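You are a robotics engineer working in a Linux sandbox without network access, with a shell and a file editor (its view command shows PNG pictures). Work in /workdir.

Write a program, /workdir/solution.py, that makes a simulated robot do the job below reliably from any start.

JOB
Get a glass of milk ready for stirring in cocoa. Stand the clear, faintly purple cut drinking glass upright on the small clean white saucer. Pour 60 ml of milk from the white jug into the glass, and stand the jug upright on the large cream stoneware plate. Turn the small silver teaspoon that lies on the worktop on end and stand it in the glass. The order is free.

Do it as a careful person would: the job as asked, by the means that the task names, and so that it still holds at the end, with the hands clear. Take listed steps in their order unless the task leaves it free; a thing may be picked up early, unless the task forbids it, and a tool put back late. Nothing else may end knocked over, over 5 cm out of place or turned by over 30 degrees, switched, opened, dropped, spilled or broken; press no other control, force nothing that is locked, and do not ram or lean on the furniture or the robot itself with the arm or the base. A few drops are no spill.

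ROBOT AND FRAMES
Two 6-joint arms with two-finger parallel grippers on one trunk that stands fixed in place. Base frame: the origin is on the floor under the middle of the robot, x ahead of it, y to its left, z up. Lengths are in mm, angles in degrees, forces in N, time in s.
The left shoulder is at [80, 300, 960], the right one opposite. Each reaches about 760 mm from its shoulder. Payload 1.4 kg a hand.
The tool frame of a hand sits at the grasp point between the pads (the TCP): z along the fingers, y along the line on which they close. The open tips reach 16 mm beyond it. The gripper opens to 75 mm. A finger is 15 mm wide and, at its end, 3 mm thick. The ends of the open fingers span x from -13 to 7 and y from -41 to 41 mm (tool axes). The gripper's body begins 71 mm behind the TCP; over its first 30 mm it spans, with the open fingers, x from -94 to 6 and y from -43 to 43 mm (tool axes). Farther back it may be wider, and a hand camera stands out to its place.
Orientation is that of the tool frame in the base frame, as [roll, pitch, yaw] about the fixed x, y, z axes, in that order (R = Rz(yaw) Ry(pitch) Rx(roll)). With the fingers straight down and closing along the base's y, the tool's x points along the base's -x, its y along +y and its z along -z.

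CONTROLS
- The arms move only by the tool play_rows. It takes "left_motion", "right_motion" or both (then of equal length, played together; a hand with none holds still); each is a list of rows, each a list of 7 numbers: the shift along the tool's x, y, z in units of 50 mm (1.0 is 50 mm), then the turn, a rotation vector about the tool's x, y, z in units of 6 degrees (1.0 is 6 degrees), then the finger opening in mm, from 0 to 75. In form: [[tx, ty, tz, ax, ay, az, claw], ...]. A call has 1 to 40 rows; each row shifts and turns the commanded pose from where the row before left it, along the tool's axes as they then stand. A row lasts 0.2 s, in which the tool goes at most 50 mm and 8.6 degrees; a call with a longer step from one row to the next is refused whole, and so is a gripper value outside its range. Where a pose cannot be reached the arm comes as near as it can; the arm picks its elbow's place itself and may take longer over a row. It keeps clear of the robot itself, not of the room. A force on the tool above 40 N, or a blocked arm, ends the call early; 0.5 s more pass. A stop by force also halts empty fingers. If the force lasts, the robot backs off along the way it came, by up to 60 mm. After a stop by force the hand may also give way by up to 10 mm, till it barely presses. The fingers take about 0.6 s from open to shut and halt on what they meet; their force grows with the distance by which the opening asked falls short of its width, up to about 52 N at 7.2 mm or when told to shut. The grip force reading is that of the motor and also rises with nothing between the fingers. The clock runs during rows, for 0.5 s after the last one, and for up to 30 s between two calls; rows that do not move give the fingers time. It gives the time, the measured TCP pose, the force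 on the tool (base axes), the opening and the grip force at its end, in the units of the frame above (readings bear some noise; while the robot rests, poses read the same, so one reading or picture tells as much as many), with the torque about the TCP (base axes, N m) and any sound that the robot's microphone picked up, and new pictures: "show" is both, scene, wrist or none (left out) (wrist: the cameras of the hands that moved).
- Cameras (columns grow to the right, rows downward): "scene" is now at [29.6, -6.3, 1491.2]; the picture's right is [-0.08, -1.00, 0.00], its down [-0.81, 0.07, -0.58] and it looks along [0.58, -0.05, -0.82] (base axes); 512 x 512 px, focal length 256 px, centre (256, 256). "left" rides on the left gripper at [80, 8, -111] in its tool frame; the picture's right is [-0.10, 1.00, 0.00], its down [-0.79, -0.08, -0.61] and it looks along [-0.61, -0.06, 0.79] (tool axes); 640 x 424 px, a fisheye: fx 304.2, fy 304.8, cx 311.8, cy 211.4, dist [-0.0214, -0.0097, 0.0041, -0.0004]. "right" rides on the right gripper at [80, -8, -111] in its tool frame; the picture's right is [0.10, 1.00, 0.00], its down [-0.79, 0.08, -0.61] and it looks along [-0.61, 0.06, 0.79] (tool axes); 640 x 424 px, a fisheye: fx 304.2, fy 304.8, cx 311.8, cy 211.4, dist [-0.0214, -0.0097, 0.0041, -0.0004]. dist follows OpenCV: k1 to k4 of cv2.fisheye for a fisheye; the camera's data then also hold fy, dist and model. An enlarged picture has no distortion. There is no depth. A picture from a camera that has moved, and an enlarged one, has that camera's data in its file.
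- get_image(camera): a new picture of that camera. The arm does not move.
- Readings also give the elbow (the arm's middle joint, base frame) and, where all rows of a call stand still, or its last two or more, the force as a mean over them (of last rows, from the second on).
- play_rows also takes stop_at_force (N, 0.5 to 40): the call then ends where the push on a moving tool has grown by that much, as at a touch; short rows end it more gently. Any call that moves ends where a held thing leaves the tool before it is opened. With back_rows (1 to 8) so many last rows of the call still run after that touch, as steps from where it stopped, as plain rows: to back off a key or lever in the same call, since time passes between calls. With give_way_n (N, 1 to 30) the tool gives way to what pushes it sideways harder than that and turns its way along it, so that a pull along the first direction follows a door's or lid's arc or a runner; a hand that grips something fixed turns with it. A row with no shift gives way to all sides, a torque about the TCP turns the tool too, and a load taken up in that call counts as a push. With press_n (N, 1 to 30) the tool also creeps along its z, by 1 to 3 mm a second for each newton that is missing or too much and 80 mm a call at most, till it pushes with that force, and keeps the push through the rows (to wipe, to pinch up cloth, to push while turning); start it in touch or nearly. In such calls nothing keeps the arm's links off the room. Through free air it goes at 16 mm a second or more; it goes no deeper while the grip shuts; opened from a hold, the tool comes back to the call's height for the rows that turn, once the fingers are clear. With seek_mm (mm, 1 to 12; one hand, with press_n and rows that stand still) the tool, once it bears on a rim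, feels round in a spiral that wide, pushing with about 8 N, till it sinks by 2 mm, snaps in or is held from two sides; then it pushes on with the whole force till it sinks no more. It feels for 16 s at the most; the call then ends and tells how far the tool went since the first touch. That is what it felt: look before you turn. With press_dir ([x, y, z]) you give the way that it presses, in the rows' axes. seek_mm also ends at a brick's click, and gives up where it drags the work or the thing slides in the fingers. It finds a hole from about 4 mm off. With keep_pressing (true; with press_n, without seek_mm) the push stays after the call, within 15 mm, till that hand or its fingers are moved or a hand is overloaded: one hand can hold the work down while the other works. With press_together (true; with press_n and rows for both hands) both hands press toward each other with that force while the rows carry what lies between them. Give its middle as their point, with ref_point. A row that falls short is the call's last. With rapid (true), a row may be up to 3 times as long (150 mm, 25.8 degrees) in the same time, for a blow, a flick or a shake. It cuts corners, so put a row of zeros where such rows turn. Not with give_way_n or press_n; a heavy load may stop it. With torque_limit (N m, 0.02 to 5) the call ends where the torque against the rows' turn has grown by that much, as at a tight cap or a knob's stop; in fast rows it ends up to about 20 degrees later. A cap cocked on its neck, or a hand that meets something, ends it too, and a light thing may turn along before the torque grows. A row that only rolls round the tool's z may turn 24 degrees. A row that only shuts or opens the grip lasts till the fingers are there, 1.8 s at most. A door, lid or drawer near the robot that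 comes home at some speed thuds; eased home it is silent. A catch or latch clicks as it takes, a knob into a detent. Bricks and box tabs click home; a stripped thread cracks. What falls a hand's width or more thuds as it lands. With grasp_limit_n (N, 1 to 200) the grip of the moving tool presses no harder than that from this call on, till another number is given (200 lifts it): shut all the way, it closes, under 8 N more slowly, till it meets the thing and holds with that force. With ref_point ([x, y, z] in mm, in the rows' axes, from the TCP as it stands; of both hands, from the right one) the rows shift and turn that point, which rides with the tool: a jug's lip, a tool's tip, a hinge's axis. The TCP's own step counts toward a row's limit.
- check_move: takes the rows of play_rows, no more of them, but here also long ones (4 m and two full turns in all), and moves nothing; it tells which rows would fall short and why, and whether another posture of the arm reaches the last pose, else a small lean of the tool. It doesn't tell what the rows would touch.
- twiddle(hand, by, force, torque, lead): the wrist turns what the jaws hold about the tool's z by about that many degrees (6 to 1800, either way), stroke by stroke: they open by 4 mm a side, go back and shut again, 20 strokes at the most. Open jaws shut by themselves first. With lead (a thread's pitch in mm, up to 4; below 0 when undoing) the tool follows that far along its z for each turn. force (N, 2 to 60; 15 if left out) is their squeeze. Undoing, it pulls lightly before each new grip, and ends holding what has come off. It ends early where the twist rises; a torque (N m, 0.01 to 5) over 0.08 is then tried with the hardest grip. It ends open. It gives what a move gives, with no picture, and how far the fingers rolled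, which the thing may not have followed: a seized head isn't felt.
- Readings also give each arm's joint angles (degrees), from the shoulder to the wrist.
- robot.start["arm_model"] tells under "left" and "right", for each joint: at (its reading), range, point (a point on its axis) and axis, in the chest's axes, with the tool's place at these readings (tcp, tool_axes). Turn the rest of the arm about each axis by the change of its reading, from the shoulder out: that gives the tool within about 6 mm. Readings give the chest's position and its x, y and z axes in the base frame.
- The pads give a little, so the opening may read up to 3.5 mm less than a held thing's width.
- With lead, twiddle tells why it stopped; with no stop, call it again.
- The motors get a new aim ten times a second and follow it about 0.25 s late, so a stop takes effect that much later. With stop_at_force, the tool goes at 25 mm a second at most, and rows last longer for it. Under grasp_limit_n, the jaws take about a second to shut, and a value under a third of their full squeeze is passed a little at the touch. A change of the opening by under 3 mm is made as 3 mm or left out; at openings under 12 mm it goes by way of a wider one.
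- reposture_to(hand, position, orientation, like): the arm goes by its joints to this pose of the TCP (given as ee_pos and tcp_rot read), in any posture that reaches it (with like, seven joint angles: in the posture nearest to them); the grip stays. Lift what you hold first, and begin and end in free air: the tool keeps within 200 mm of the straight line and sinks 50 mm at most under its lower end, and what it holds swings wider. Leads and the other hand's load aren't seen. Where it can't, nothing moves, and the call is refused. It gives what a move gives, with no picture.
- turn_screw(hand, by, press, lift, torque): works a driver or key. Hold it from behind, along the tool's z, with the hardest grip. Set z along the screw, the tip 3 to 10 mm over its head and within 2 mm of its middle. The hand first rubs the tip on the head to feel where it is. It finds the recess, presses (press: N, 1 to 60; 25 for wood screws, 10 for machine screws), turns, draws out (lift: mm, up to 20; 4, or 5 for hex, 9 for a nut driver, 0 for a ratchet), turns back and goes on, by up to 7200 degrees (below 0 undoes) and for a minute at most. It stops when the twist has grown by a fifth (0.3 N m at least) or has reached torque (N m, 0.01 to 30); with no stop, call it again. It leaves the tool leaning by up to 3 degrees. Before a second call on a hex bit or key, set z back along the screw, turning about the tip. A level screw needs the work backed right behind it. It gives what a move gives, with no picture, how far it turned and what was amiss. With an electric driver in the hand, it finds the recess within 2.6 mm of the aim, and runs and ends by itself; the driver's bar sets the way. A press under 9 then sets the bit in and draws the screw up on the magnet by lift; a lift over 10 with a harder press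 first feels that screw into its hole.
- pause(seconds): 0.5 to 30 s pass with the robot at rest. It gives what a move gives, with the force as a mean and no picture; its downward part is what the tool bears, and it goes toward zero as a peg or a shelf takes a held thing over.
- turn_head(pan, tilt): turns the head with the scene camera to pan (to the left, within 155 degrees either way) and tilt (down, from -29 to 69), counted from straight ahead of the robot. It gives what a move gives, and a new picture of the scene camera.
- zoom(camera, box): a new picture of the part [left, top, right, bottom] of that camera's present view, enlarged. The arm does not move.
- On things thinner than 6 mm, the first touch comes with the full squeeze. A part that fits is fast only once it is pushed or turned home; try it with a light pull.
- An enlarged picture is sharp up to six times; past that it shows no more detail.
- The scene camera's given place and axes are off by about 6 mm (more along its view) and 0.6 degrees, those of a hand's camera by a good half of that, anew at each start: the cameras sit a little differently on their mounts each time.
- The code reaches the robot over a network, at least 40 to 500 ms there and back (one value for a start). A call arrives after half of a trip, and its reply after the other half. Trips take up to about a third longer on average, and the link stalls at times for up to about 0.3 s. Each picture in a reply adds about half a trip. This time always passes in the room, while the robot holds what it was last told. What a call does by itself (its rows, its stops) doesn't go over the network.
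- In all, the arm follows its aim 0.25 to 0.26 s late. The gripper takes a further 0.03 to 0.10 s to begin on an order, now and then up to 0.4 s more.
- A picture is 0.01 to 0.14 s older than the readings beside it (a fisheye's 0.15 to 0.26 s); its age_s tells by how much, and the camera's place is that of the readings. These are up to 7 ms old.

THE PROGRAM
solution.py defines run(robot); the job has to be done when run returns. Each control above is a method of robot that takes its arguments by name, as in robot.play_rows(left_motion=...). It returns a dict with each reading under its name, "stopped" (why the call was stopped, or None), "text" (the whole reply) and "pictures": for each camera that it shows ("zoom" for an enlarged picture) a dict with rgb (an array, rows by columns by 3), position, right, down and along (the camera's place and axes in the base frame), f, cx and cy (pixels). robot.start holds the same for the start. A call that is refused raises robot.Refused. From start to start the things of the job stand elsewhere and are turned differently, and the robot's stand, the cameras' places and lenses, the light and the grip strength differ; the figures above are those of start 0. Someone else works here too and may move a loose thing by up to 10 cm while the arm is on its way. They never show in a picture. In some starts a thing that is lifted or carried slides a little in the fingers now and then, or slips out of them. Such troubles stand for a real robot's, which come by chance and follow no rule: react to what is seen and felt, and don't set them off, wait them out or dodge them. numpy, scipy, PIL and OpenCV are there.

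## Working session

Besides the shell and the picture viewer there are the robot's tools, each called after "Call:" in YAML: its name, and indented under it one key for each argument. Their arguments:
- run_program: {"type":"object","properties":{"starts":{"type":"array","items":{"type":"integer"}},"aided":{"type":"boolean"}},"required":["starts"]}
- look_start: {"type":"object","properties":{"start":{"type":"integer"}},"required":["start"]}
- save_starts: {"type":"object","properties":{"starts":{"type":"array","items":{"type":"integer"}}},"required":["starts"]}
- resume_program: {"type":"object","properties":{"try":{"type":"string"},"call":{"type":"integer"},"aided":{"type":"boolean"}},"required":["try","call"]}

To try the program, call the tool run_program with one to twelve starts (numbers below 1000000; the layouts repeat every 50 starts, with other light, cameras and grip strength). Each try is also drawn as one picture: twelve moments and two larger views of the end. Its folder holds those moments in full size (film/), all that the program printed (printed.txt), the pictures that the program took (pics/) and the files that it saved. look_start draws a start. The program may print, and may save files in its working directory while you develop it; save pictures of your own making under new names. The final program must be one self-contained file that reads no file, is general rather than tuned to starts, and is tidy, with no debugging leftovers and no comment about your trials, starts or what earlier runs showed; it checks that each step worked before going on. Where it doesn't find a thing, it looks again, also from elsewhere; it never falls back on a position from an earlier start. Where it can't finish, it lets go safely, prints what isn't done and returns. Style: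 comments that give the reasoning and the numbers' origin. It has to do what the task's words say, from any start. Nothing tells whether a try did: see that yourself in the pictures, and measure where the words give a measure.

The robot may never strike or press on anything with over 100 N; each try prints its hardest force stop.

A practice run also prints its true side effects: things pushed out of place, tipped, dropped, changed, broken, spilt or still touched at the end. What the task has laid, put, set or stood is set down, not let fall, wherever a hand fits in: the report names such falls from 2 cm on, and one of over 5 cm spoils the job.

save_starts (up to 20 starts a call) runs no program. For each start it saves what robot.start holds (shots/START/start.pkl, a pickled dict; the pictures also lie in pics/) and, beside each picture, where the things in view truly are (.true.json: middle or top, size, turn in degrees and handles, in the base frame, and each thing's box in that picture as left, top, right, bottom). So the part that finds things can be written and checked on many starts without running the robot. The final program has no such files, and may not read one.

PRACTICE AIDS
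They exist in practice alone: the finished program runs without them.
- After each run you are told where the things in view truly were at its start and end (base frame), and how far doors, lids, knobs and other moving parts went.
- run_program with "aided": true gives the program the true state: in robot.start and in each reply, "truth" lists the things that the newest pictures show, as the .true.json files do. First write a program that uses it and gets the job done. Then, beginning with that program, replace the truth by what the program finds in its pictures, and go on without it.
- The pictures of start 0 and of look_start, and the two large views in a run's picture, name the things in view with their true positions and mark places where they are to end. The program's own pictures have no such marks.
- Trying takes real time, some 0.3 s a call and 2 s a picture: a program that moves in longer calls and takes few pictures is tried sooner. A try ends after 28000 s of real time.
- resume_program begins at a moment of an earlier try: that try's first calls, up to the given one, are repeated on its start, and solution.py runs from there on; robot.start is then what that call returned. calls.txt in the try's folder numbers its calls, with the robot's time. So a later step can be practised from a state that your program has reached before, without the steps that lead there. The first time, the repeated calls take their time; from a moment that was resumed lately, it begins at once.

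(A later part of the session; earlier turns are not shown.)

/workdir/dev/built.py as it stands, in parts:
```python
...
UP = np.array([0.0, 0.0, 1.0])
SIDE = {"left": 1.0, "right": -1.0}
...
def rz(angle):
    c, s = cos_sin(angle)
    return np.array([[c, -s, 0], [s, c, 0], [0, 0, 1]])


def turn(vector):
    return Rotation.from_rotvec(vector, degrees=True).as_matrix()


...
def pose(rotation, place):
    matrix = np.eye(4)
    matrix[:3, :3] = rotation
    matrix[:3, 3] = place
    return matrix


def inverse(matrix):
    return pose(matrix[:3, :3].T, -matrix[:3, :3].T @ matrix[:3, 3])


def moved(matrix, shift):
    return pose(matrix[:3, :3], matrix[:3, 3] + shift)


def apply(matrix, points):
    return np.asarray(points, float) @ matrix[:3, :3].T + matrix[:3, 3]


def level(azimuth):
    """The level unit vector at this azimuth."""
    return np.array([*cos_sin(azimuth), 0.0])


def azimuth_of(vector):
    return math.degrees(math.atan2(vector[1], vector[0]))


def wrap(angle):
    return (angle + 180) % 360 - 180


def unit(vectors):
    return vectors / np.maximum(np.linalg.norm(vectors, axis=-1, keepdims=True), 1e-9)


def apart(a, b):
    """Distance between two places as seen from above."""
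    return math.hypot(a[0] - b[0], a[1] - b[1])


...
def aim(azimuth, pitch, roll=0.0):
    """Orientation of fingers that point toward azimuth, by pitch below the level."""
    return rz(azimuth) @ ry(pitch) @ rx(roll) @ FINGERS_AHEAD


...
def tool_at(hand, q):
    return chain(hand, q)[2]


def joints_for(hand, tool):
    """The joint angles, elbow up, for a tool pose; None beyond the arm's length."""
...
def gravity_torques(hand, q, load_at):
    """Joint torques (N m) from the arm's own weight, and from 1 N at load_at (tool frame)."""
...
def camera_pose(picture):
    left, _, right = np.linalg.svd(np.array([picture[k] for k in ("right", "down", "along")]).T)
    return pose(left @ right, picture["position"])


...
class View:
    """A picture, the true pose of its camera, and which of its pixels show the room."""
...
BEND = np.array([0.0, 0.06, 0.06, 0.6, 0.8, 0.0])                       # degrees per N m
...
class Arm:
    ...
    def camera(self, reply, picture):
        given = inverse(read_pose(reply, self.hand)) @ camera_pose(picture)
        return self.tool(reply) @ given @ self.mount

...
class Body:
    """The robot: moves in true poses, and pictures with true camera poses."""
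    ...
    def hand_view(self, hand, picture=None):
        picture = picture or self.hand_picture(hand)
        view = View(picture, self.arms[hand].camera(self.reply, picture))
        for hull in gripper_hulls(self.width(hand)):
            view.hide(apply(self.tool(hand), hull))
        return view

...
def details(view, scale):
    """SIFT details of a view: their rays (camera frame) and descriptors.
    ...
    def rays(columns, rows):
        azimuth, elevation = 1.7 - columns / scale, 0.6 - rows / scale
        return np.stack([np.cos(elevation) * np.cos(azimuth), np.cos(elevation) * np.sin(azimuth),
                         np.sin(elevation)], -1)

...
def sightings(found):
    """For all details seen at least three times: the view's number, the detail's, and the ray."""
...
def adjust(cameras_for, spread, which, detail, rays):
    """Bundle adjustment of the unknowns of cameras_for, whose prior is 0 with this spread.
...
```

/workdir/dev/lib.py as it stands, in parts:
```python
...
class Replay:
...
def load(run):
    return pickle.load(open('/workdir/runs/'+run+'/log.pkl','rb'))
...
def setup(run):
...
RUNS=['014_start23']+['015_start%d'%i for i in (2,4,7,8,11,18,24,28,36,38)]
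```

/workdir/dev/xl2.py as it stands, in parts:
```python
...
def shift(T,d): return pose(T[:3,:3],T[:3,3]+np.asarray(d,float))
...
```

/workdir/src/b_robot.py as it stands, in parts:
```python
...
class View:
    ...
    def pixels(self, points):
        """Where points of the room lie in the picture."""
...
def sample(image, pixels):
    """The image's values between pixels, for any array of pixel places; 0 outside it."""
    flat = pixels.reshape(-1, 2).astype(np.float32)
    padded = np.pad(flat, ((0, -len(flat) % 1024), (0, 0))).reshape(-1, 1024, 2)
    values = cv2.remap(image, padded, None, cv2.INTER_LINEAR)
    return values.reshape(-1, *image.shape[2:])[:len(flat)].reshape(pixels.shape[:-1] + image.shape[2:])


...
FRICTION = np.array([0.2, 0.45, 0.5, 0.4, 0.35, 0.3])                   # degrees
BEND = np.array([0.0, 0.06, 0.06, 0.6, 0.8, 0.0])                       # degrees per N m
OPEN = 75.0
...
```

View /workdir/v/a.png

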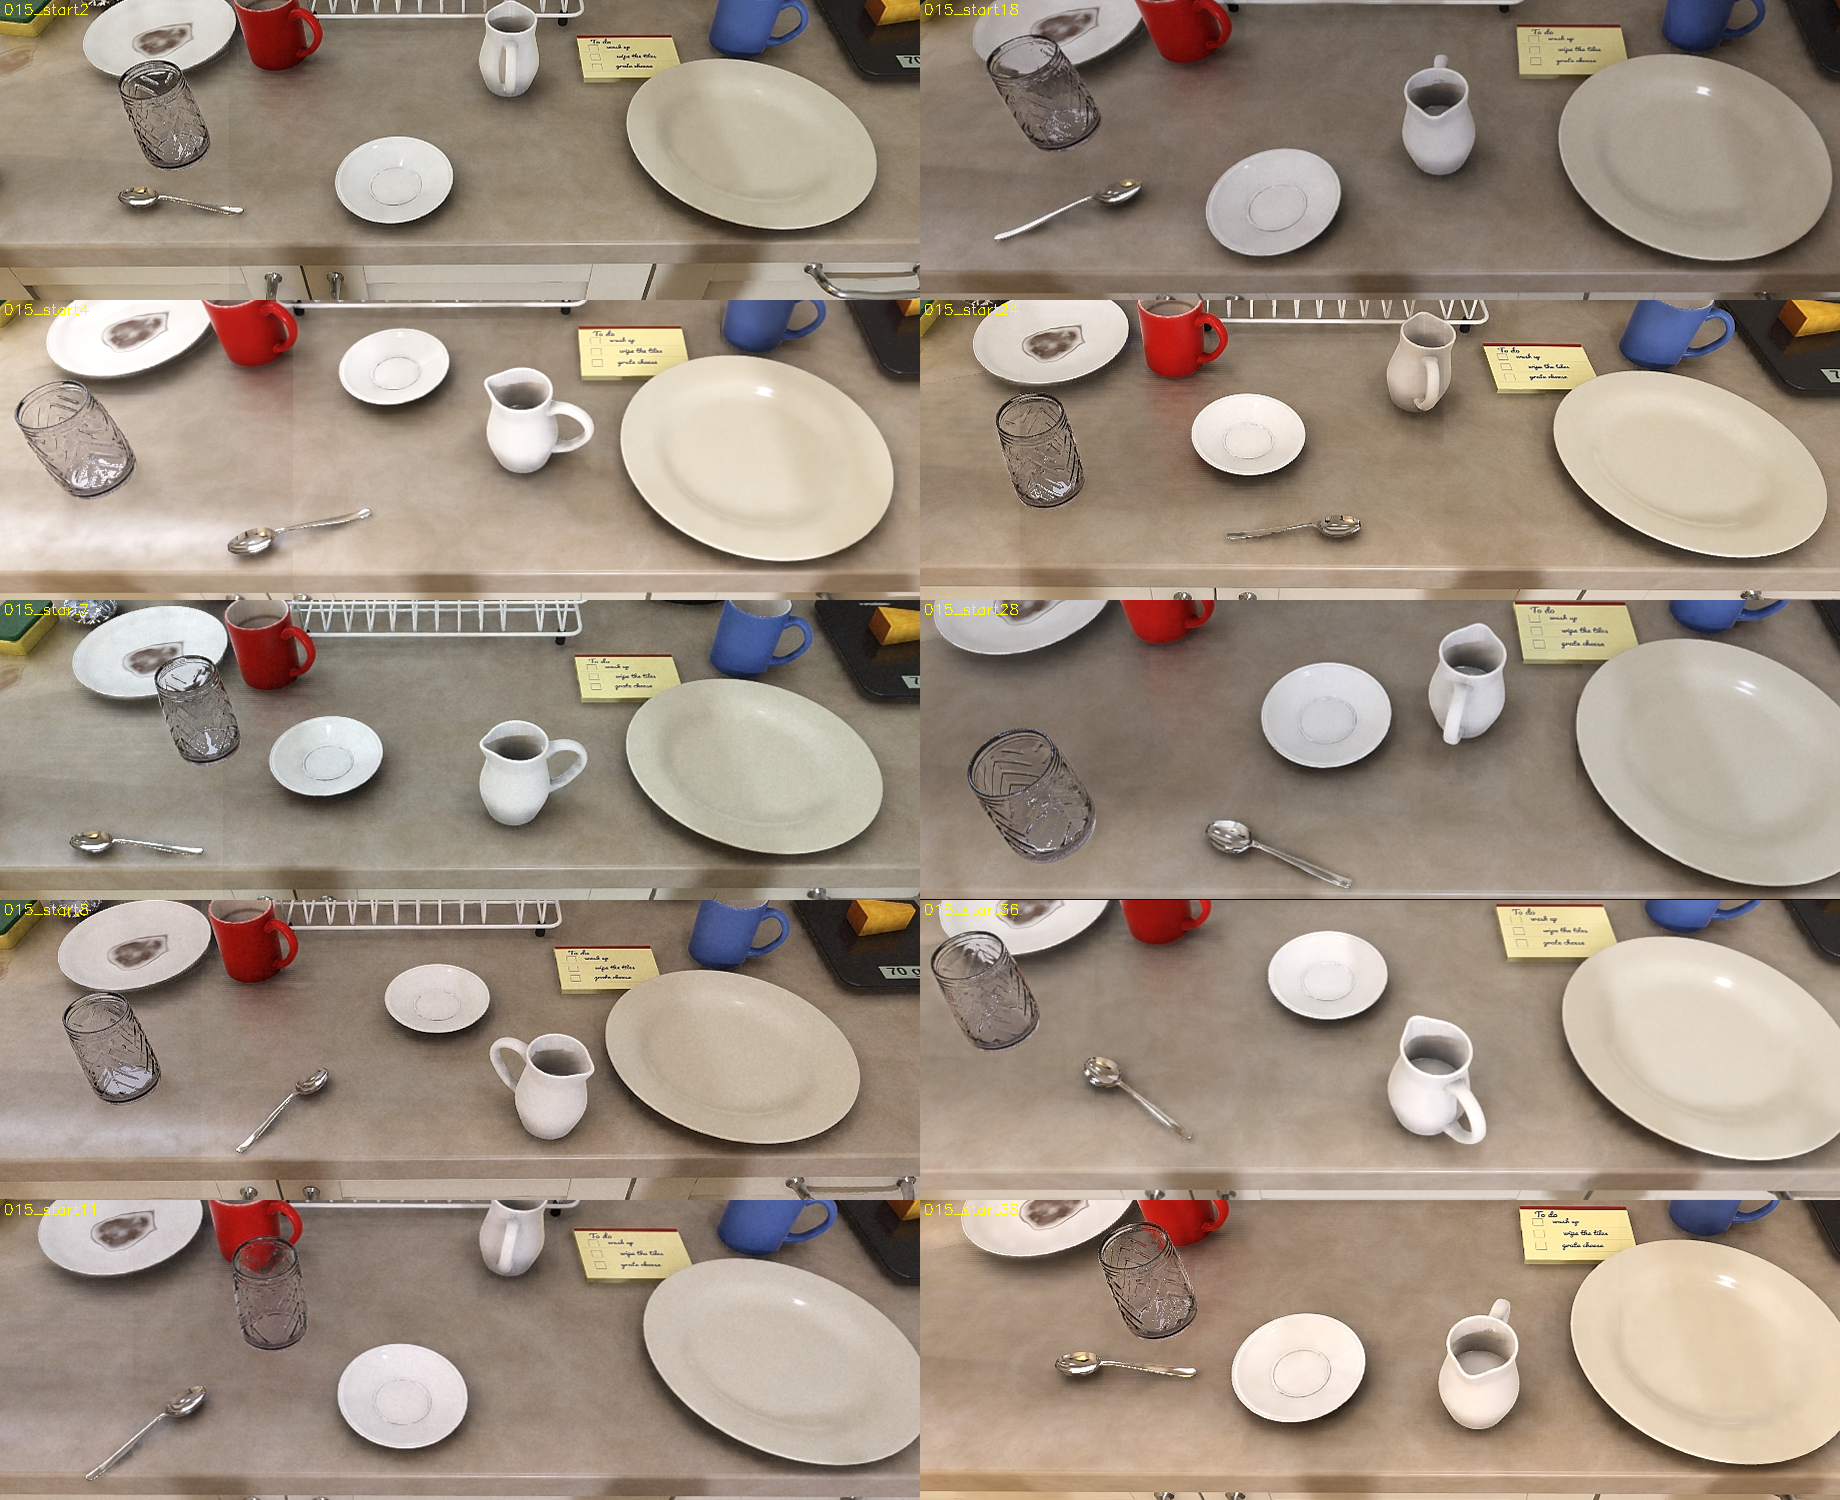

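```bash
cd /workdir/src; sed -i 's/^BEND = np.array(\[0.0, 0.06, 0.06, 0.6, 0.8, 0.0\])  /BEND = np.array([0.0, 0.06, 0.06, 0.2, 0.85, 0.0]) /' b_robot.py; cat > d_things.py <<'EOF'


# ------------------------------------------------------------------------------------------------
# The things and how they look
# ------------------------------------------------------------------------------------------------
# Shapes were measured in side views. A thing's place is the middle of its foot; the spoon's lies
# under its bowl. Yaw points to the jug's spout, and along the spoon toward its bowl.

GLASS_WALL = np.array([(32, 0), (36.5, 6), (37, 12), (37, 30), (36.3, 50), (35.3, 70), (34, 90),
                       (33, 100), (32.5, 110)])                                 # radius, height
GLASS_FLOOR, GLASS_HEIGHT = 8.0, 110.0
JUG_WALL = np.array([(28, 0), (33, 18), (37, 32), (37.5, 40), (35, 56), (31, 72), (28.5, 85), (30, 100)])
JUG_LIP = np.array([37.0, 0.0, 100.0])
JUG_HANDLE = np.array([(-38, 0, 87), (-50, 0, 89), (-62, 0, 84), (-70, 0, 73), (-73, 0, 63),
                       (-69, 0, 50), (-57, 0, 38), (-46, 0, 31)], float)        # the tube's middle
SPOON_EDGE = np.array([(-118, 3.5, 2), (-112, 5.3, 2), (-95, 5, 3.5), (-70, 4, 8), (-45, 2.8, 12.5),
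                       (-27, 2.8, 13), (-21, 6, 11), (-15, 11.5, 10), (-5, 14.3, 9), (5, 13.7, 8.5),
                       (14, 10, 8), (19, 5.5, 7.5), (21, 0, 7.5)])              # along, across, height
SAUCER_RADIUS, SAUCER_RIM, SAUCER_FLOOR = 64.5, 19.0, 9.0
PLATE_RADIUS, PLATE_RIM, PLATE_FLOOR = 139.5, 23.0, 11.0


def ring(radius, height, count):
    angles = np.linspace(0, 2 * np.pi, count, endpoint=False)
    return np.stack([radius * np.cos(angles), radius * np.sin(angles), np.full(count, float(height))], 1)


def along_curve(corners, count):
    """Evenly spread points of a polygon line, with its directions there."""
    run = np.r_[0, np.cumsum(np.linalg.norm(np.diff(corners, axis=0), axis=1))]
    marks = np.linspace(0, run[-1], 2 * count + 1)
    points = np.stack([np.interp(marks, run, column) for column in corners.T], 1)
    return points[1::2], unit(points[2::2] - points[:-1:2])


def circle_edges(radius, height, count):
    points = ring(radius, height, count)
    return np.stack([points, unit(np.cross(UP, points))], 1)


def wall_edges(wall, eye, count):
    """Where rays from the eye graze a turned wall, and the directions of that outline."""
    points, slopes = along_curve(wall, count)
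    radius, height, flare = points[:, 0], points[:, 1], slopes[:, 0] / slopes[:, 1]
    cosine = (radius - flare * (height - eye[2])) / max(math.hypot(eye[0], eye[1]), 1.0)
    edges = []
    for side in (1, -1):
        angle = math.atan2(eye[1], eye[0]) + side * np.arccos(np.clip(cosine, -1, 1))
        place = np.stack([radius * np.cos(angle), radius * np.sin(angle), height], 1)
        normal = np.stack([np.cos(angle), np.sin(angle), -flare], 1)
        edges.append(np.stack([place, unit(np.cross(normal, place - eye))], 1)[np.abs(cosine) < 1])
    return np.concatenate(edges)


def unhidden(edges, wall, eye):
    """The edges that a turned solid does not hide from the eye."""
    points = edges[:, None, 0] + unit(eye - edges[:, None, 0]) * np.arange(4.0, 130, 6)[:, None]
    inside = np.hypot(points[..., 0], points[..., 1]) < np.interp(points[..., 2], wall[:, 1], wall[:, 0] - 1, 0, 0)
    return edges[~inside.any(1)]


def facing(wall, eye, heights, angles):
    """Points on the side of a turned wall that faces the eye."""
    return np.array([level(azimuth_of(eye) + angle) * np.interp(height, wall[:, 1], wall[:, 0]) + UP * height
                     for height in heights for angle in angles])


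# Each of these gives, in the thing's own frame and for an eye in that frame: its edges (point and
# direction), points where the picture is plain, and points where it is busy. Without 'turned', it
# gives only what looks alike at any yaw.

NOWHERE = np.zeros((0, 3))


def glass_look(eye, turned):
    edges = [wall_edges(GLASS_WALL, eye, 20), circle_edges(32, GLASS_HEIGHT - 1, 32),
             unhidden(circle_edges(33, 1.5, 32), GLASS_WALL + [0.5, 0], eye)]
    return np.concatenate(edges), NOWHERE, facing(GLASS_WALL, eye, range(15, 100, 12), range(-60, 61, 20))


def jug_look(eye, turned):
    rim = circle_edges(30, 99, 32)
    edges = [wall_edges(JUG_WALL, eye, 22), circle_edges(28.5, 1, 24)]
    if turned:
        middle, directions = along_curve(JUG_HANDLE, 16)
        across = 4.7 * unit(np.cross(directions, middle - eye))
        for side in (1, -1):
            spout = np.array([(23, 19.5 * side, 99), (31, 10 * side, 99.5), (37, 2 * side, 100)])
            edges += [np.stack([middle + side * across, directions], 1), np.stack(along_curve(spout, 4), 1)]
        rim = rim[rim[:, 0, 0] < 23]
    return (np.concatenate([unhidden(np.concatenate(edges), JUG_WALL, eye), rim]),
            facing(JUG_WALL, eye, range(30, 80, 12), range(-50, 51, 20)), NOWHERE)


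def spoon_look(eye, turned):
    bowl = np.concatenate([ring(5, 7, 5), ring(11, 8, 9)])
    if not turned:
        return circle_edges(16, 9, 16), ring(30, 0, 16), bowl
    sides = [np.stack(along_curve(SPOON_EDGE * [1, side, 1], 36), 1) for side in (1, -1)]
    around = [(along, side * (14 if along < -35 else 26), 0) for along in range(-120, 30, 12) for side in (1, -1)]
    return np.concatenate(sides), np.array(around + [(-130, 0, 0), (32, 0, 0)], float), bowl


def saucer_look(eye, turned):
    return circle_edges(SAUCER_RADIUS, SAUCER_RIM, 64), ring(47, 14, 24), NOWHERE


def plate_look(eye, turned):
    return circle_edges(PLATE_RADIUS, PLATE_RIM, 96), ring(118, 19, 32), NOWHERE


LOOKS = {"glass": glass_look, "jug": jug_look, "spoon": spoon_look, "saucer": saucer_look,
         "plate": plate_look}


def edge_field(rgb, blur):
    """For each pixel: its edge's direction (as a doubled angle, so without sign) and edginess, 0 to 1.

    Slopes are taken of the logarithm, which leaves brightness and colour cast out. A slope of
    2.5 % a pixel, some three times the grain, counts half.
    """
    image = cv2.GaussianBlur(np.log(rgb.astype(np.float32) + 25), (0, 0), 0.7)
    dx, dy = (cv2.Sobel(image, -1, *order, scale=1 / 8) for order in ((1, 0), (0, 1)))
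    tensor = np.stack([(dx * dx - dy * dy).mean(2), (2 * dx * dy).mean(2), (dx * dx + dy * dy).mean(2)], 2)
    tensor = cv2.GaussianBlur(tensor, (0, 0), blur)
    return tensor / (tensor[..., 2:] + 0.025 ** 2)


class Finder:
    """Finds a thing in a view by laying its outline on the picture's edges."""

    def __init__(self, view, name, around):
        self.view, self.look, self.has_yaw = view, LOOKS[name], name in ("jug", "spoon")
        blur = np.clip(1.6 * view.focal[0] / np.linalg.norm(around - view.eye), 1.0, 4.0)     # 1.6 mm
        clear = cv2.erode(view.clear, np.ones((5, 5), np.uint8)).astype(np.float32)[..., None]
        self.coarse, self.fine = (np.concatenate([edge_field(view.rgb, size) * clear, clear], 2)
                                  for size in (blur, 0.5))
        self.fine[..., :2] = cv2.GaussianBlur(self.fine[..., :2].copy(), (0, 0), 0.8)

    def scores(self, field, frame, shifts, turned=True):
        """How well the thing fits the picture, up to about 1, at the frame moved by each shift."""
        edges, plain, busy = self.look(apply(inverse(frame), self.view.eye), turned)
        points = apply(frame, np.concatenate([edges[:, 0], plain, busy]))
        count = len(edges)
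        way = unit(self.view.pixels(apply(frame, edges[:, 0] + edges[:, 1])) - self.view.pixels(points[:count]))
        wanted = -np.stack([way[:, 0] ** 2 - way[:, 1] ** 2, 2 * way[:, 0] * way[:, 1]], 1)
        values = sample(field, self.view.pixels(points + shifts[:, None]))
        fit, flat, rough = np.split(values, [count, count + len(plain)], axis=1)
        # What is out of sight does not count against a place, as long as 60 % of the outline shows.
        score = (fit[..., :2] * wanted).sum((1, 2)) / np.maximum(fit[..., 3].sum(1), 0.6 * count)
        score -= 0.4 * flat[..., 2].sum(1) / (flat[..., 3].sum(1) + 1e-3)
        return score - 0.4 * (rough[..., 3] - rough[..., 2]).sum(1) / (rough[..., 3].sum(1) + 1e-3)

    def candidates(self, low, high, height, count):
        """The likeliest places between two corners, on a 4 mm grid, whatever the yaw."""
        shifts = grid(22, 4)
        places, scores = [], []
        for x, y in itertools.product(*(np.arange(low[k] + 22, high[k] + 22, 48) for k in (0, 1))):
            places.append(shifts + [x, y, height])
            scores.append(self.scores(self.coarse, pose(np.eye(3), [x, y, height]), shifts, False))
        places, scores = np.concatenate(places), np.concatenate(scores)
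        found = []
        for _ in range(count):
            found.append(places[scores.argmax()])
            scores[np.linalg.norm(places - found[-1], axis=1) < 14] = -9
        return found

    def refine(self, place):
        """Score and frame of the best fit near a place."""
        frame = pose(np.eye(3), place)
        stages = [(self.coarse, 8, 2.0, range(0, 360, 6)), (self.fine, 4, 1.0, np.arange(-8, 9, 2)),
                  (self.fine, 1.5, 0.3, np.arange(-2, 2.1, 0.5))]
        for field, reach, step, yaws in stages:
            shifts = grid(reach, step)
            frames = [frame @ pose(rz(yaw), 0) for yaw in (yaws if self.has_yaw else [0])]
            scores = np.array([self.scores(field, each, shifts) for each in frames])
            best = np.unravel_index(scores.argmax(), scores.shape)
            frame = moved(frames[best[0]], shifts[best[1]])
        return float(scores.max()), frame

    def search(self, low, high, height, count=6):
        """The fits between two corners, the best first."""
        return sorted(map(self.refine, self.candidates(low, high, height, count)), key=lambda fit: -fit[0])


def grid(reach, step):
    marks = np.arange(-reach, reach + step / 2, step)
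    return np.array([(x, y, 0.0) for x in marks for y in marks])
EOF
cd ../dev; cat > tf.py <<'EOF'
from lib import *
for run in RUNS:
    L,b,v,G=setup(run); o=run[4:].ljust(8); t0=time.time()
    for n in LOOKS:
        f=Finder(v,n,np.array([520,0,900.])); R=f.search([260,-640],[820,600],900,8 if n=='spoon' else 4); s,F=R[0]
        c,y=G[n]; p=F[:3,3]-(49*F[:3,0] if n=='spoon' else 0); sec=max([a for a,g in R if apart(g[:3,3],F[:3,3])>25] or [0])
        o+=' |%s %5.1f %5.1f %.2f/%.2f'%(n[:2],*(p-c)[:2],s,sec)+(' %3.0f'%wrap(azimuth_of(F[:3,0])-y) if f.has_yaw else '')
    print(o,'%.0fs'%(time.time()-t0))
EOF
python tf.py
```

```text
start23  |gl  -6.7   4.3 0.62/0.36 |ju  -4.6   3.6 0.65/0.39  -1 |sp 332.8 -417.2 0.50/0.36 -151 |sa  -6.7   5.3 0.96/0.22 |pl  -5.1   6.4 0.89/0.00 6s
start2   |gl  17.3  -9.0 0.66/0.41 |ju  11.0  -6.3 0.62/0.38  -0 |sp  18.5  -8.6 0.41/0.40  -3 |sa  15.7  -6.0 0.95/0.22 |pl   9.0  -1.3 0.84/0.00 6s
start4   |gl -18.4  13.6 0.64/0.39 |ju  -0.8  19.7 0.66/0.38   1 |sp  -8.7  13.6 0.51/0.17   0 |sa -10.7  23.3 0.95/0.27 |pl   2.7  25.7 0.75/0.00 6s
start7   |gl -19.7  -2.7 0.60/0.47 |ju -17.6  -1.8 0.62/0.33  -0 |sp -18.0  -4.4 0.44/0.17  -2 |sa -19.7  -1.3 0.93/0.22 |pl -21.3  -0.5 0.88/0.00 4s
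start8   |gl -17.6  18.7 0.71/0.40 |ju   0.2  20.7 0.68/0.32   2 |sp -15.3  20.0 0.42/0.13   2 |sa  -6.3  25.7 0.93/0.18 |pl   4.0  25.7 0.84/0.00 4s
start11  |gl  -5.7  -6.7 0.48/0.40 |ju -13.3  -4.8 0.52/0.37  -2 |sp  -3.4  -5.2 0.43/0.35   0 |sa  -5.6  -4.3 0.94/0.26 |pl -11.3   0.3 0.75/0.00 4s
start18  |gl  -3.3  -0.3 0.64/0.40 |ju  -0.7   3.6 0.66/0.36   2 |sp  -2.2   1.8 0.52/0.15   1 |sa  -2.0   2.3 0.94/0.23 |pl  -4.0   6.9 0.75/0.00 4s
start24  |gl  -5.3  -7.7 0.73/0.28 |ju -15.9  -5.4 0.61/0.36  -1 |sp 321.9 -139.2 0.23/0.22 -32 |sa  -9.8  -7.0 0.94/0.28 |pl -15.7  -2.0 0.81/0.00 4s
start28  |gl  -2.0  -0.3 0.57/0.32 |ju  -3.5   2.9 0.64/0.36   1 |sp  -1.7   1.3 0.61/0.26  -1 |sa  -3.7   0.7 0.95/0.21 |pl  -6.0   5.4 0.78/0.25 4s
start36  |gl  10.4   3.7 0.64/0.36 |ju  12.2   2.8 0.60/0.41   0 |sp  11.5   5.4 0.47/0.33   0 |sa   9.0   4.6 0.96/0.26 |pl  10.7   7.3 0.84/0.00 4s
start38  |gl   6.3  -4.7 0.63/0.32 |ju   9.4  -2.9 0.65/0.38  -0 |sp   7.2  -1.5 0.50/0.17  -2 |sa   6.7  -2.7 0.95/0.24 |pl   4.0   1.3 0.83/0.00 4s
```

```bash
cd /workdir/dev; cat > tf2.py <<'EOF'
from lib import *
def loc(v,n,c,rad=45):
    f=Finder(v,n,c); px=v.pixels(c+np.array([[0,0,0],[0,0,100 if n in('glass','jug') else 0]]))
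    if sample(v.clear,px).min()==0 or np.linalg.norm(c-v.eye)>(420 if v.fisheye is not None else 2000): return
    s,F=f.search(c-rad,c+rad,900,2)[0]
    if s>.5: return F[:2,3]-c[:2]
for run in RUNS:
    L,b,v,G=setup(run); v0=View(dict(rgb=v.rgb,f=v.focal[0],cx=v.centre[0]+.5,cy=v.centre[1]+.5),camera_pose(b.head_picture))
    print(run,'chest',L[0][2]['chest position'],np.array(L[0][2]['chest axes'])[0])
    for n in ('glass','saucer','jug'):
        c=G[n][0]; o='   %-6s raw %s head %s'%(n,loc(v0,n,c).round(0),loc(v,n,c).round(0))
        for h in SIDE:
            E=[]
            for _,k,r in L:
                if k.get('show')=='wrist':
                    b.reply=r; e=loc(b.hand_view(h,r['pictures'][h]),n,c)
                    if e is not None: E.append(e)
            if E: o+=' %s n=%d %s sd %s'%(h,len(E),np.median(E,0).round(1),np.std(E,0).round(1))
        print(o)
EOF
python tf2.py
```

```text
014_start23 chest [-0.1, 0.1, 960.1] [1. 0. 0.]
   glass  raw [-5.  5.] head [-7.  4.] left n=3 [-5.7  5. ] sd [1.3 0.7]
   saucer raw [-3.  5.] head [-7.  5.] left n=1 [-5.7  5.7] sd [0. 0.]
   jug    raw [-1.  3.] head [-5.  4.] right n=1 [-3.   3.7] sd [0. 0.]
015_start2 chest [-0.1, -0.1, 959.9] [1. 0. 0.]
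   glass  raw [ 2. -0.] head [17. -9.] left n=2 [18.3 -7.8] sd [0.7 0.8]
   saucer raw [5. 2.] head [16. -6.] left n=3 [16.3 -3. ] sd [0.7 0.6]
   jug    raw [4. 4.] head [11. -6.]
015_start4 chest [-0.0, 0.0, 960.0] [1. 0. 0.]
   glass  raw [ -7. -18.] head [-18.  14.] left n=3 [-20.   14.4] sd [0.6 2.4]
   saucer raw [ -8. -11.] head [-11.  23.] left n=3 [-12.3  28.3] sd [2.  2.2]
   jug    raw [-5. -9.] head [-1. 20.] left n=1 [-3.1 22.7] sd [0. 0.]
015_start7 chest [0.0, 0.0, 959.9] [1. 0. 0.]
   glass  raw [10.  3.] head [-20.  -3.] left n=3 [-22.7  -2. ] sd [0.7 0.5]
   saucer raw [9. 0.] head [-20.  -1.] left n=4 [-20.8  -0.5] sd [1.2 0.6]
   jug    raw [ 9. -4.] head [-18.  -2.] right n=3 [-18.   -0.6] sd [0.4 0.4]
015_start8 chest [-0.1, -0.1, 960.1] [1. 0. 0.]
   glass  raw [-7. -8.] head [-18.  19.] left n=1 [-19.7  21. ] sd [0. 0.]
   saucer raw [-3. -3.] head [-6. 26.]
   jug    raw [-1. -2.] head [ 0. 21.] right n=4 [ 2.8 24.6] sd [1.9 0.9]
015_start11 chest [0.2, 0.1, 960.0] [1. 0. 0.]Traceback (most recent call last):
  File "/workdir/dev/tf2.py", line 11, in <module>
    c=G[n][0]; o='   %-6s raw %s head %s'%(n,loc(v0,n,c).round(0),loc(v,n,c).round(0))
                                             ^^^^^^^^^^^^^^^^^
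AttributeError: 'NoneType' object has no attribute 'round'
```

```bash
cd /workdir/dev; cat > tc2.py <<'EOF'
from lib import *
import os
def seen_for(run):
    f='/workdir/runs/'+run+'/seen.pkl'
    if not os.path.exists(f):
        L,b,hv,G=setup(run); hv.camera[:]=camera_pose(b.head_picture); b=Body(Replay(L)); found=[details(hv,700)]
        for n,k,r in L:
            if k.get('show')=='wrist':
                b.reply=r
                for h in SIDE: found.append(details(b.hand_view(h,r['pictures'][h]),450))
        pickle.dump(sightings(found),open(f,'wb'))
    return pickle.load(open(f,'rb'))
def rays_for(run):
    f='/workdir/runs/'+run+'/rays.pkl'
    if not os.path.exists(f):
        L,b,hv,G=setup(run); V=[hv]; out=[]
        for n,k,r in L:
            if k.get('show')=='wrist':
                b.reply=r; V+=[b.hand_view(h,r['pictures'][h]) for h in SIDE]
        for n,z in (('saucer',19),('plate',23),('glass',55),('jug',50)):
            c=G[n][0]; c=Finder(hv,n,c).search(c-45,c+45,900,2)[0][1][:3,3]
            for i,v in enumerate(V):
                if sample(v.clear,v.pixels(c+ring(30,0,4))).min()==0 or sample(v.clear,v.pixels(c+ring(30,2*z,4))).min()==0 or (i and np.linalg.norm(c-v.eye)>520): continue
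                s,F=Finder(v,n,c).search(c-20,c+20,900,2)[0]
                if s>.45: out.append((n,i,unit(apply(inverse(v.camera),F[:3,3]+UP*z)),G[n][0]+UP*z))
        pickle.dump(out,open(f,'wb'))
    return pickle.load(open(f,'rb'))
if __name__=='__main__':
  for run in sys.argv[1:]:
    L,b,hv,G=setup(run); seen=seen_for(run); R=rays_for(run)
    shots=[(h,r) for n,k,r in L if k.get('show')=='wrist' for h in SIDE]
    def cams(u):
        sh={}
        for arm,own in zip(b.arms.values(),u[6:].reshape(2,17)):
            arm.offset,arm.mount=own[:6],pose(turn(own[6:9]),own[9:12]); arm.bend=BEND+np.r_[0,0,0,own[12:14],0]; sh[arm.hand]=own[14:]
        return np.array([camera_pose(b.head_picture)@pose(turn(u[:3]),u[3:6])]+[moved(b.arms[h].camera(r,r['pictures'][h]),sh[h]) for h,r in shots])
    sp=np.array([.6]*3+[6,6,10.]+([.7,.7,.7,3,3,3]+[.3]*3+[4.]*3+[.2]*2+[20]*3)*2)
    u,share=adjust(cams,sp,*seen); C=cams(u); E={}
    for n in ('saucer','plate','glass','jug'):
        A=np.zeros((3,3));y=np.zeros(3);k=0
        for m,i,d,t in R:
            if m==n: d=C[i,:3,:3]@d; P=np.eye(3)-np.outer(d,d); A+=P;y+=P@(C[i,:3,3]-t);k+=1
        if k>2: E[n]=np.linalg.solve(A,y)
    g=np.mean(list(E.values()),0); own=u[6:].reshape(2,17)
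    print(run,'%.2f'%share,'gauge',g.round(1),{n:(e-g).round(1).tolist() for n,e in E.items()},'head',u[:6].round(1))
    for o in own: print('    off',o[:6].round(1),'mount',o[9:12].round(1),'bend',o[12:14],'shift',(o[14:]-g).round(1))
    pickle.dump((own,g),open('/workdir/runs/'+run+'/own.pkl','wb'))
EOF
export OMP_NUM_THREADS=1; python tc2.py 014_start23 015_start{2,4,7,8} > /tmp/o1 & python tc2.py 015_start{11,18,24,28,36,38} > /tmp/o2; wait; cat /tmp/o1 /tmp/o2
```

```text
014_start23 0.80 gauge [-8.9  6.5 -0.7] {'saucer': [-1.2, 0.9, -0.1], 'plate': [1.1, 1.1, 0.4], 'glass': [-1.6, -0.6, -0.3], 'jug': [1.7, -1.4, -0.0]} head [-0.4 -0.1  0.1  0.5 -0.2 -1.9]
    off [ 0.  -0.4 -0.5  1.9  2.5 -2.4] mount [-0.1  2.7 -0.8] bend [-0.09  0.04] shift [ 4.9 -6.7 -1.6]
    off [-0.1 -0.4  0.  -0.1  2.  -0.5] mount [ 3.1 -0.6 -4.3] bend [-0.04 -0.04] shift [ 5.5 -5.8  1.5]
015_start2 0.82 gauge [ 2.2  1.4 -2.9] {'saucer': [1.6, 0.0, -0.9], 'plate': [-1.6, 0.5, -0.1], 'glass': [-0.1, -0.5, 1.0]} head [-0.4  0.   0.3  0.8 -1.2 -4.1]
    off [-0.1 -0.3 -0.2 -5.8  0.9 -3.3] mount [  2.6   0.3 -10. ] bend [-0.13  0.07] shift [-22.4   0.7   4.2]
    off [ 0.3 -0.3 -0.3 -3.9 -1.4  1.8] mount [ 4.2  4.4 -4.2] bend [-0.08 -0.03] shift [-12.8  -1.3   1.7]
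015_start4 0.80 gauge [-7.4  0.6 -8.3] {'saucer': [2.1, 0.2, -2.1], 'plate': [-2.9, 0.9, -2.7], 'glass': [0.7, -0.6, 2.7], 'jug': [0.1, -0.5, 2.0]} head [-0.5 -0.7  0.4 -0.  -1.1 -3.4]
    off [ 0.8 -0.2  0.3  1.7 -2.2  1.9] mount [ 4.8  2.4 -5.2] bend [-0.02  0.15] shift [11.9  0.4  3.3]
    off [-0.7  0.3 -0.1 -5.6  1.4  1.1] mount [ -1.7   0.5 -10.1] bend [-0.18 -0.09] shift [-22.   -0.7   8.2]
015_start7 0.82 gauge [-15.6  -2.8  -0.5] {'saucer': [-1.3, 0.5, -1.1], 'plate': [1.1, 0.3, 2.1], 'glass': [-1.0, 0.5, -2.7], 'jug': [1.2, -1.4, 1.7]} head [-1.2  0.1 -0.3 -1.3  0.9 -6.5]
    off [-0.6  0.1  0.   3.2  3.2  1.2] mount [-0.8 -1.8  1.5] bend [-0.06 -0.14] shift [13.3 -6.1  1. ]
    off [ 0.3 -0.2 -0.1  4.7  0.5  2.5] mount [-1.7 -0.3 -4.9] bend [-0.01  0.2 ] shift [24.  -6.6  1.8]
015_start8 0.81 gauge [-6.7  1.7  0.6] {'saucer': [-0.7, 0.1, 0.2], 'plate': [0.7, 0.5, -1.5], 'glass': [-2.1, -1.1, 1.0], 'jug': [2.1, 0.5, 0.3]} head [-0.2 -0.4  0.3  0.3  0.5 -6.4]
    off [ 0.4 -0.3 -0.1  4.  -0.5 -1.9] mount [ 2.7  2.  -5.6] bend [-0.03  0.22] shift [16.5 -1.8 -1. ]
    off [-0.5 -0.2 -0.1 -2.9  2.9  4.4] mount [ 4.8  1.4 -2.3] bend [-0.17 -0.09] shift [-9.1 -9.   2.7]
015_start11 0.85 gauge [-9.7  1.7  4.7] {'saucer': [1.5, -0.4, 1.1], 'plate': [-1.5, 0.4, -1.1]} head [-0.7  0.  -0.2  0.1  0.1  2.5]
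    off [-0.  -0.1 -0.4 -0.6  1.2 -1.7] mount [3.7 2.7 1.6] bend [-0.11  0.03] shift [ 0.8 -5.8 -2. ]
    off [-0.2  0.1  0.1  0.5  0.3 -0.1] mount [-0.8  1.2 -4. ] bend [-0.06 -0.  ] shift [7.4 2.4 5.7]
015_start18 0.81 gauge [-8.8  4.8  0.4] {'saucer': [0.9, -0.2, 0.7], 'plate': [-1.8, 1.4, -2.4], 'glass': [-1.8, -2.2, 1.1], 'jug': [2.7, 1.1, 0.6]} head [-0.6  0.2 -0.   0.3 -0.2  1.2]
    off [ 0.4 -0.  -0.3  0.1 -0.8  1.9] mount [ 1.9 -1.2 -4.3] bend [-0.08  0.11] shift [ 1.  -3.3  2.6]
    off [-0.2  0.3 -0.  -1.2  1.2  3.2] mount [ 2.1 -0.2 -2.2] bend [-0.09 -0.05] shift [-0.4 -2.3  5.1]
015_start24 0.83 gauge [-6.7 -2.6 -0.7] {'saucer': [1.1, -1.3, -1.6], 'plate': [-4.2, 1.4, 3.1], 'glass': [3.1, -0.2, -1.5]} head [-0.2  0.5 -0.3 -0.5  0.8 -4.6]
    off [ 0.6  0.2 -0.3  0.2 -2.2 -0.8] mount [ 1.2  0.6 -6.9] bend [-0.06  0.09] shift [2.3 2.4 1.9]
    off [-0.4 -0.1  0.2  2.1  1.  -0.4] mount [-1.9  2.9  0.2] bend [-0.07 -0.03] shift [11.6 -1.8  3.6]
015_start28 0.80 gauge [-7.7  3.  -4.8] {'saucer': [-1.2, 1.7, 2.9], 'plate': [1.6, -4.2, -7.6], 'glass': [-0.5, 0.2, 3.1], 'jug': [0.1, 2.3, 1.6]} head [-1.1 -0.1 -0.5  0.4 -0.5 -0.9]
    off [-0.2  0.  -0.4  0.2  1.6 -0.8] mount [ 4.4 -1.9 -1.6] bend [-0.04  0.12] shift [ 0.3 -2.7  3.8]
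    off [-0.3  0.3 -0.1 -0.6  1.4 -5.5] mount [ 0.4  0.7 -4.1] bend [-0.11 -0.19] shift [-1.4  4.1  8.3]
015_start36 0.82 gauge [0.6 4.5 0.4] {'saucer': [-0.2, -0.2, -0.1], 'glass': [0.2, 0.2, 0.1]} head [-0.5 -0.1 -0.2  0.6 -0.5  0.1]
    off [ 0.  -0.2 -0.5 -2.6  1.5  4.8] mount [ 4.8  2.8 -0.7] bend [-0.13 -0.08] shift [-12.4  -9.6   1.9]
    off [-0.5  0.  -0.6 -3.5  2.5 -3.5] mount [ 0.1 -0.6  0.9] bend [-0.08  0.02] shift [-13.1  -2.1   4.2]
015_start38 0.80 gauge [-5.3 -2.1 -3.3] {'saucer': [0.2, 0.1, 1.2], 'plate': [-1.1, -0.0, -0.6], 'glass': [0.9, -0.0, -0.7]} head [-0.9  0.2 -0.3 -0.5 -1.1 -0.4]
    off [ 0.3 -0.2 -0.2 -2.8 -0.4 -0.8] mount [-0.8  0.8  2.1] bend [-0.11  0.06] shift [-10.5  -0.8   2.6]
    off [-0.3 -0.2  0.  -2.6 -0.1  1.4] mount [-0.   3.7 -0. ] bend [-0.11 -0.01] shift [-8.8  2.9  5.3]
```

```bash
cd /workdir/dev; cat > t6.py <<'EOF'
from lib import *
D=[(h,o) for run in RUNS for h,o in zip(SIDE,pickle.load(open('/workdir/runs/'+run+'/own.pkl','rb'))[0]-np.r_[np.zeros(14),pickle.load(open('/workdir/runs/'+run+'/own.pkl','rb'))[1]])]
out=[]
for x in (250,306,380,450):
  for y in (300,200,100):
    for z in (885,950):
      for p in (90,80,70):
        R=[]
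        for h,o in D:
            T=pose(aim(0,p),[x,y*SIDE[h],z]); q=joints_for(h,T)
            if q is None: break
            own,_=gravity_torques(h,q,np.zeros(3)); R.append(o[14:]+tool_at(h,q+o[:6]+(BEND+np.r_[0,0,0,o[12:14],0])*own)[:3,3]-T[:3,3])
        else: R=np.array(R); out.append((np.sqrt((R**2).sum(1).mean()),x,y,z,p,R.mean(0),R.std(0)))
for o in sorted(out,key=lambda o:o[0])[:6]: print(o)
O=np.array([o for h,o in D]); print(O.mean(0),'\n',O.std(0))
EOF
python t6.py
```

```text
(np.float64(3.0858166257171713), 450, 300, 885, 90, array([ 0.87, -0.5 , -0.74]), array([1.76, 1.43, 1.69]))
(np.float64(3.0934004933306953), 450, 300, 885, 80, array([ 0.67, -0.5 , -0.03]), array([1.81, 1.43, 1.88]))
(np.float64(3.1492582694575173), 380, 300, 885, 90, array([ 1.01, -0.45,  0.53]), array([1.75, 1.57, 1.7 ]))
(np.float64(3.278823138120494), 450, 300, 950, 80, array([ 1.26, -0.5 , -0.06]), array([1.82, 1.43, 1.88]))
(np.float64(3.320600248894254), 380, 300, 950, 90, array([ 1.49, -0.45,  0.5 ]), array([1.76, 1.57, 1.68]))
(np.float64(3.353850716293324), 450, 300, 950, 90, array([ 1.54, -0.5 , -0.75]), array([1.79, 1.43, 1.68]))
[-0.04 -0.08 -0.16 -0.62  0.74  0.12  0.04 -0.02 -0.03  1.51  1.03 -2.95 -0.09  0.02 -0.61 -2.43  2.94] 
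 [ 0.4   0.21  0.24  2.82  1.49  2.55  0.17  0.15  0.12  2.29  1.72  3.39  0.04  0.1  11.98  3.75  2.62]
```

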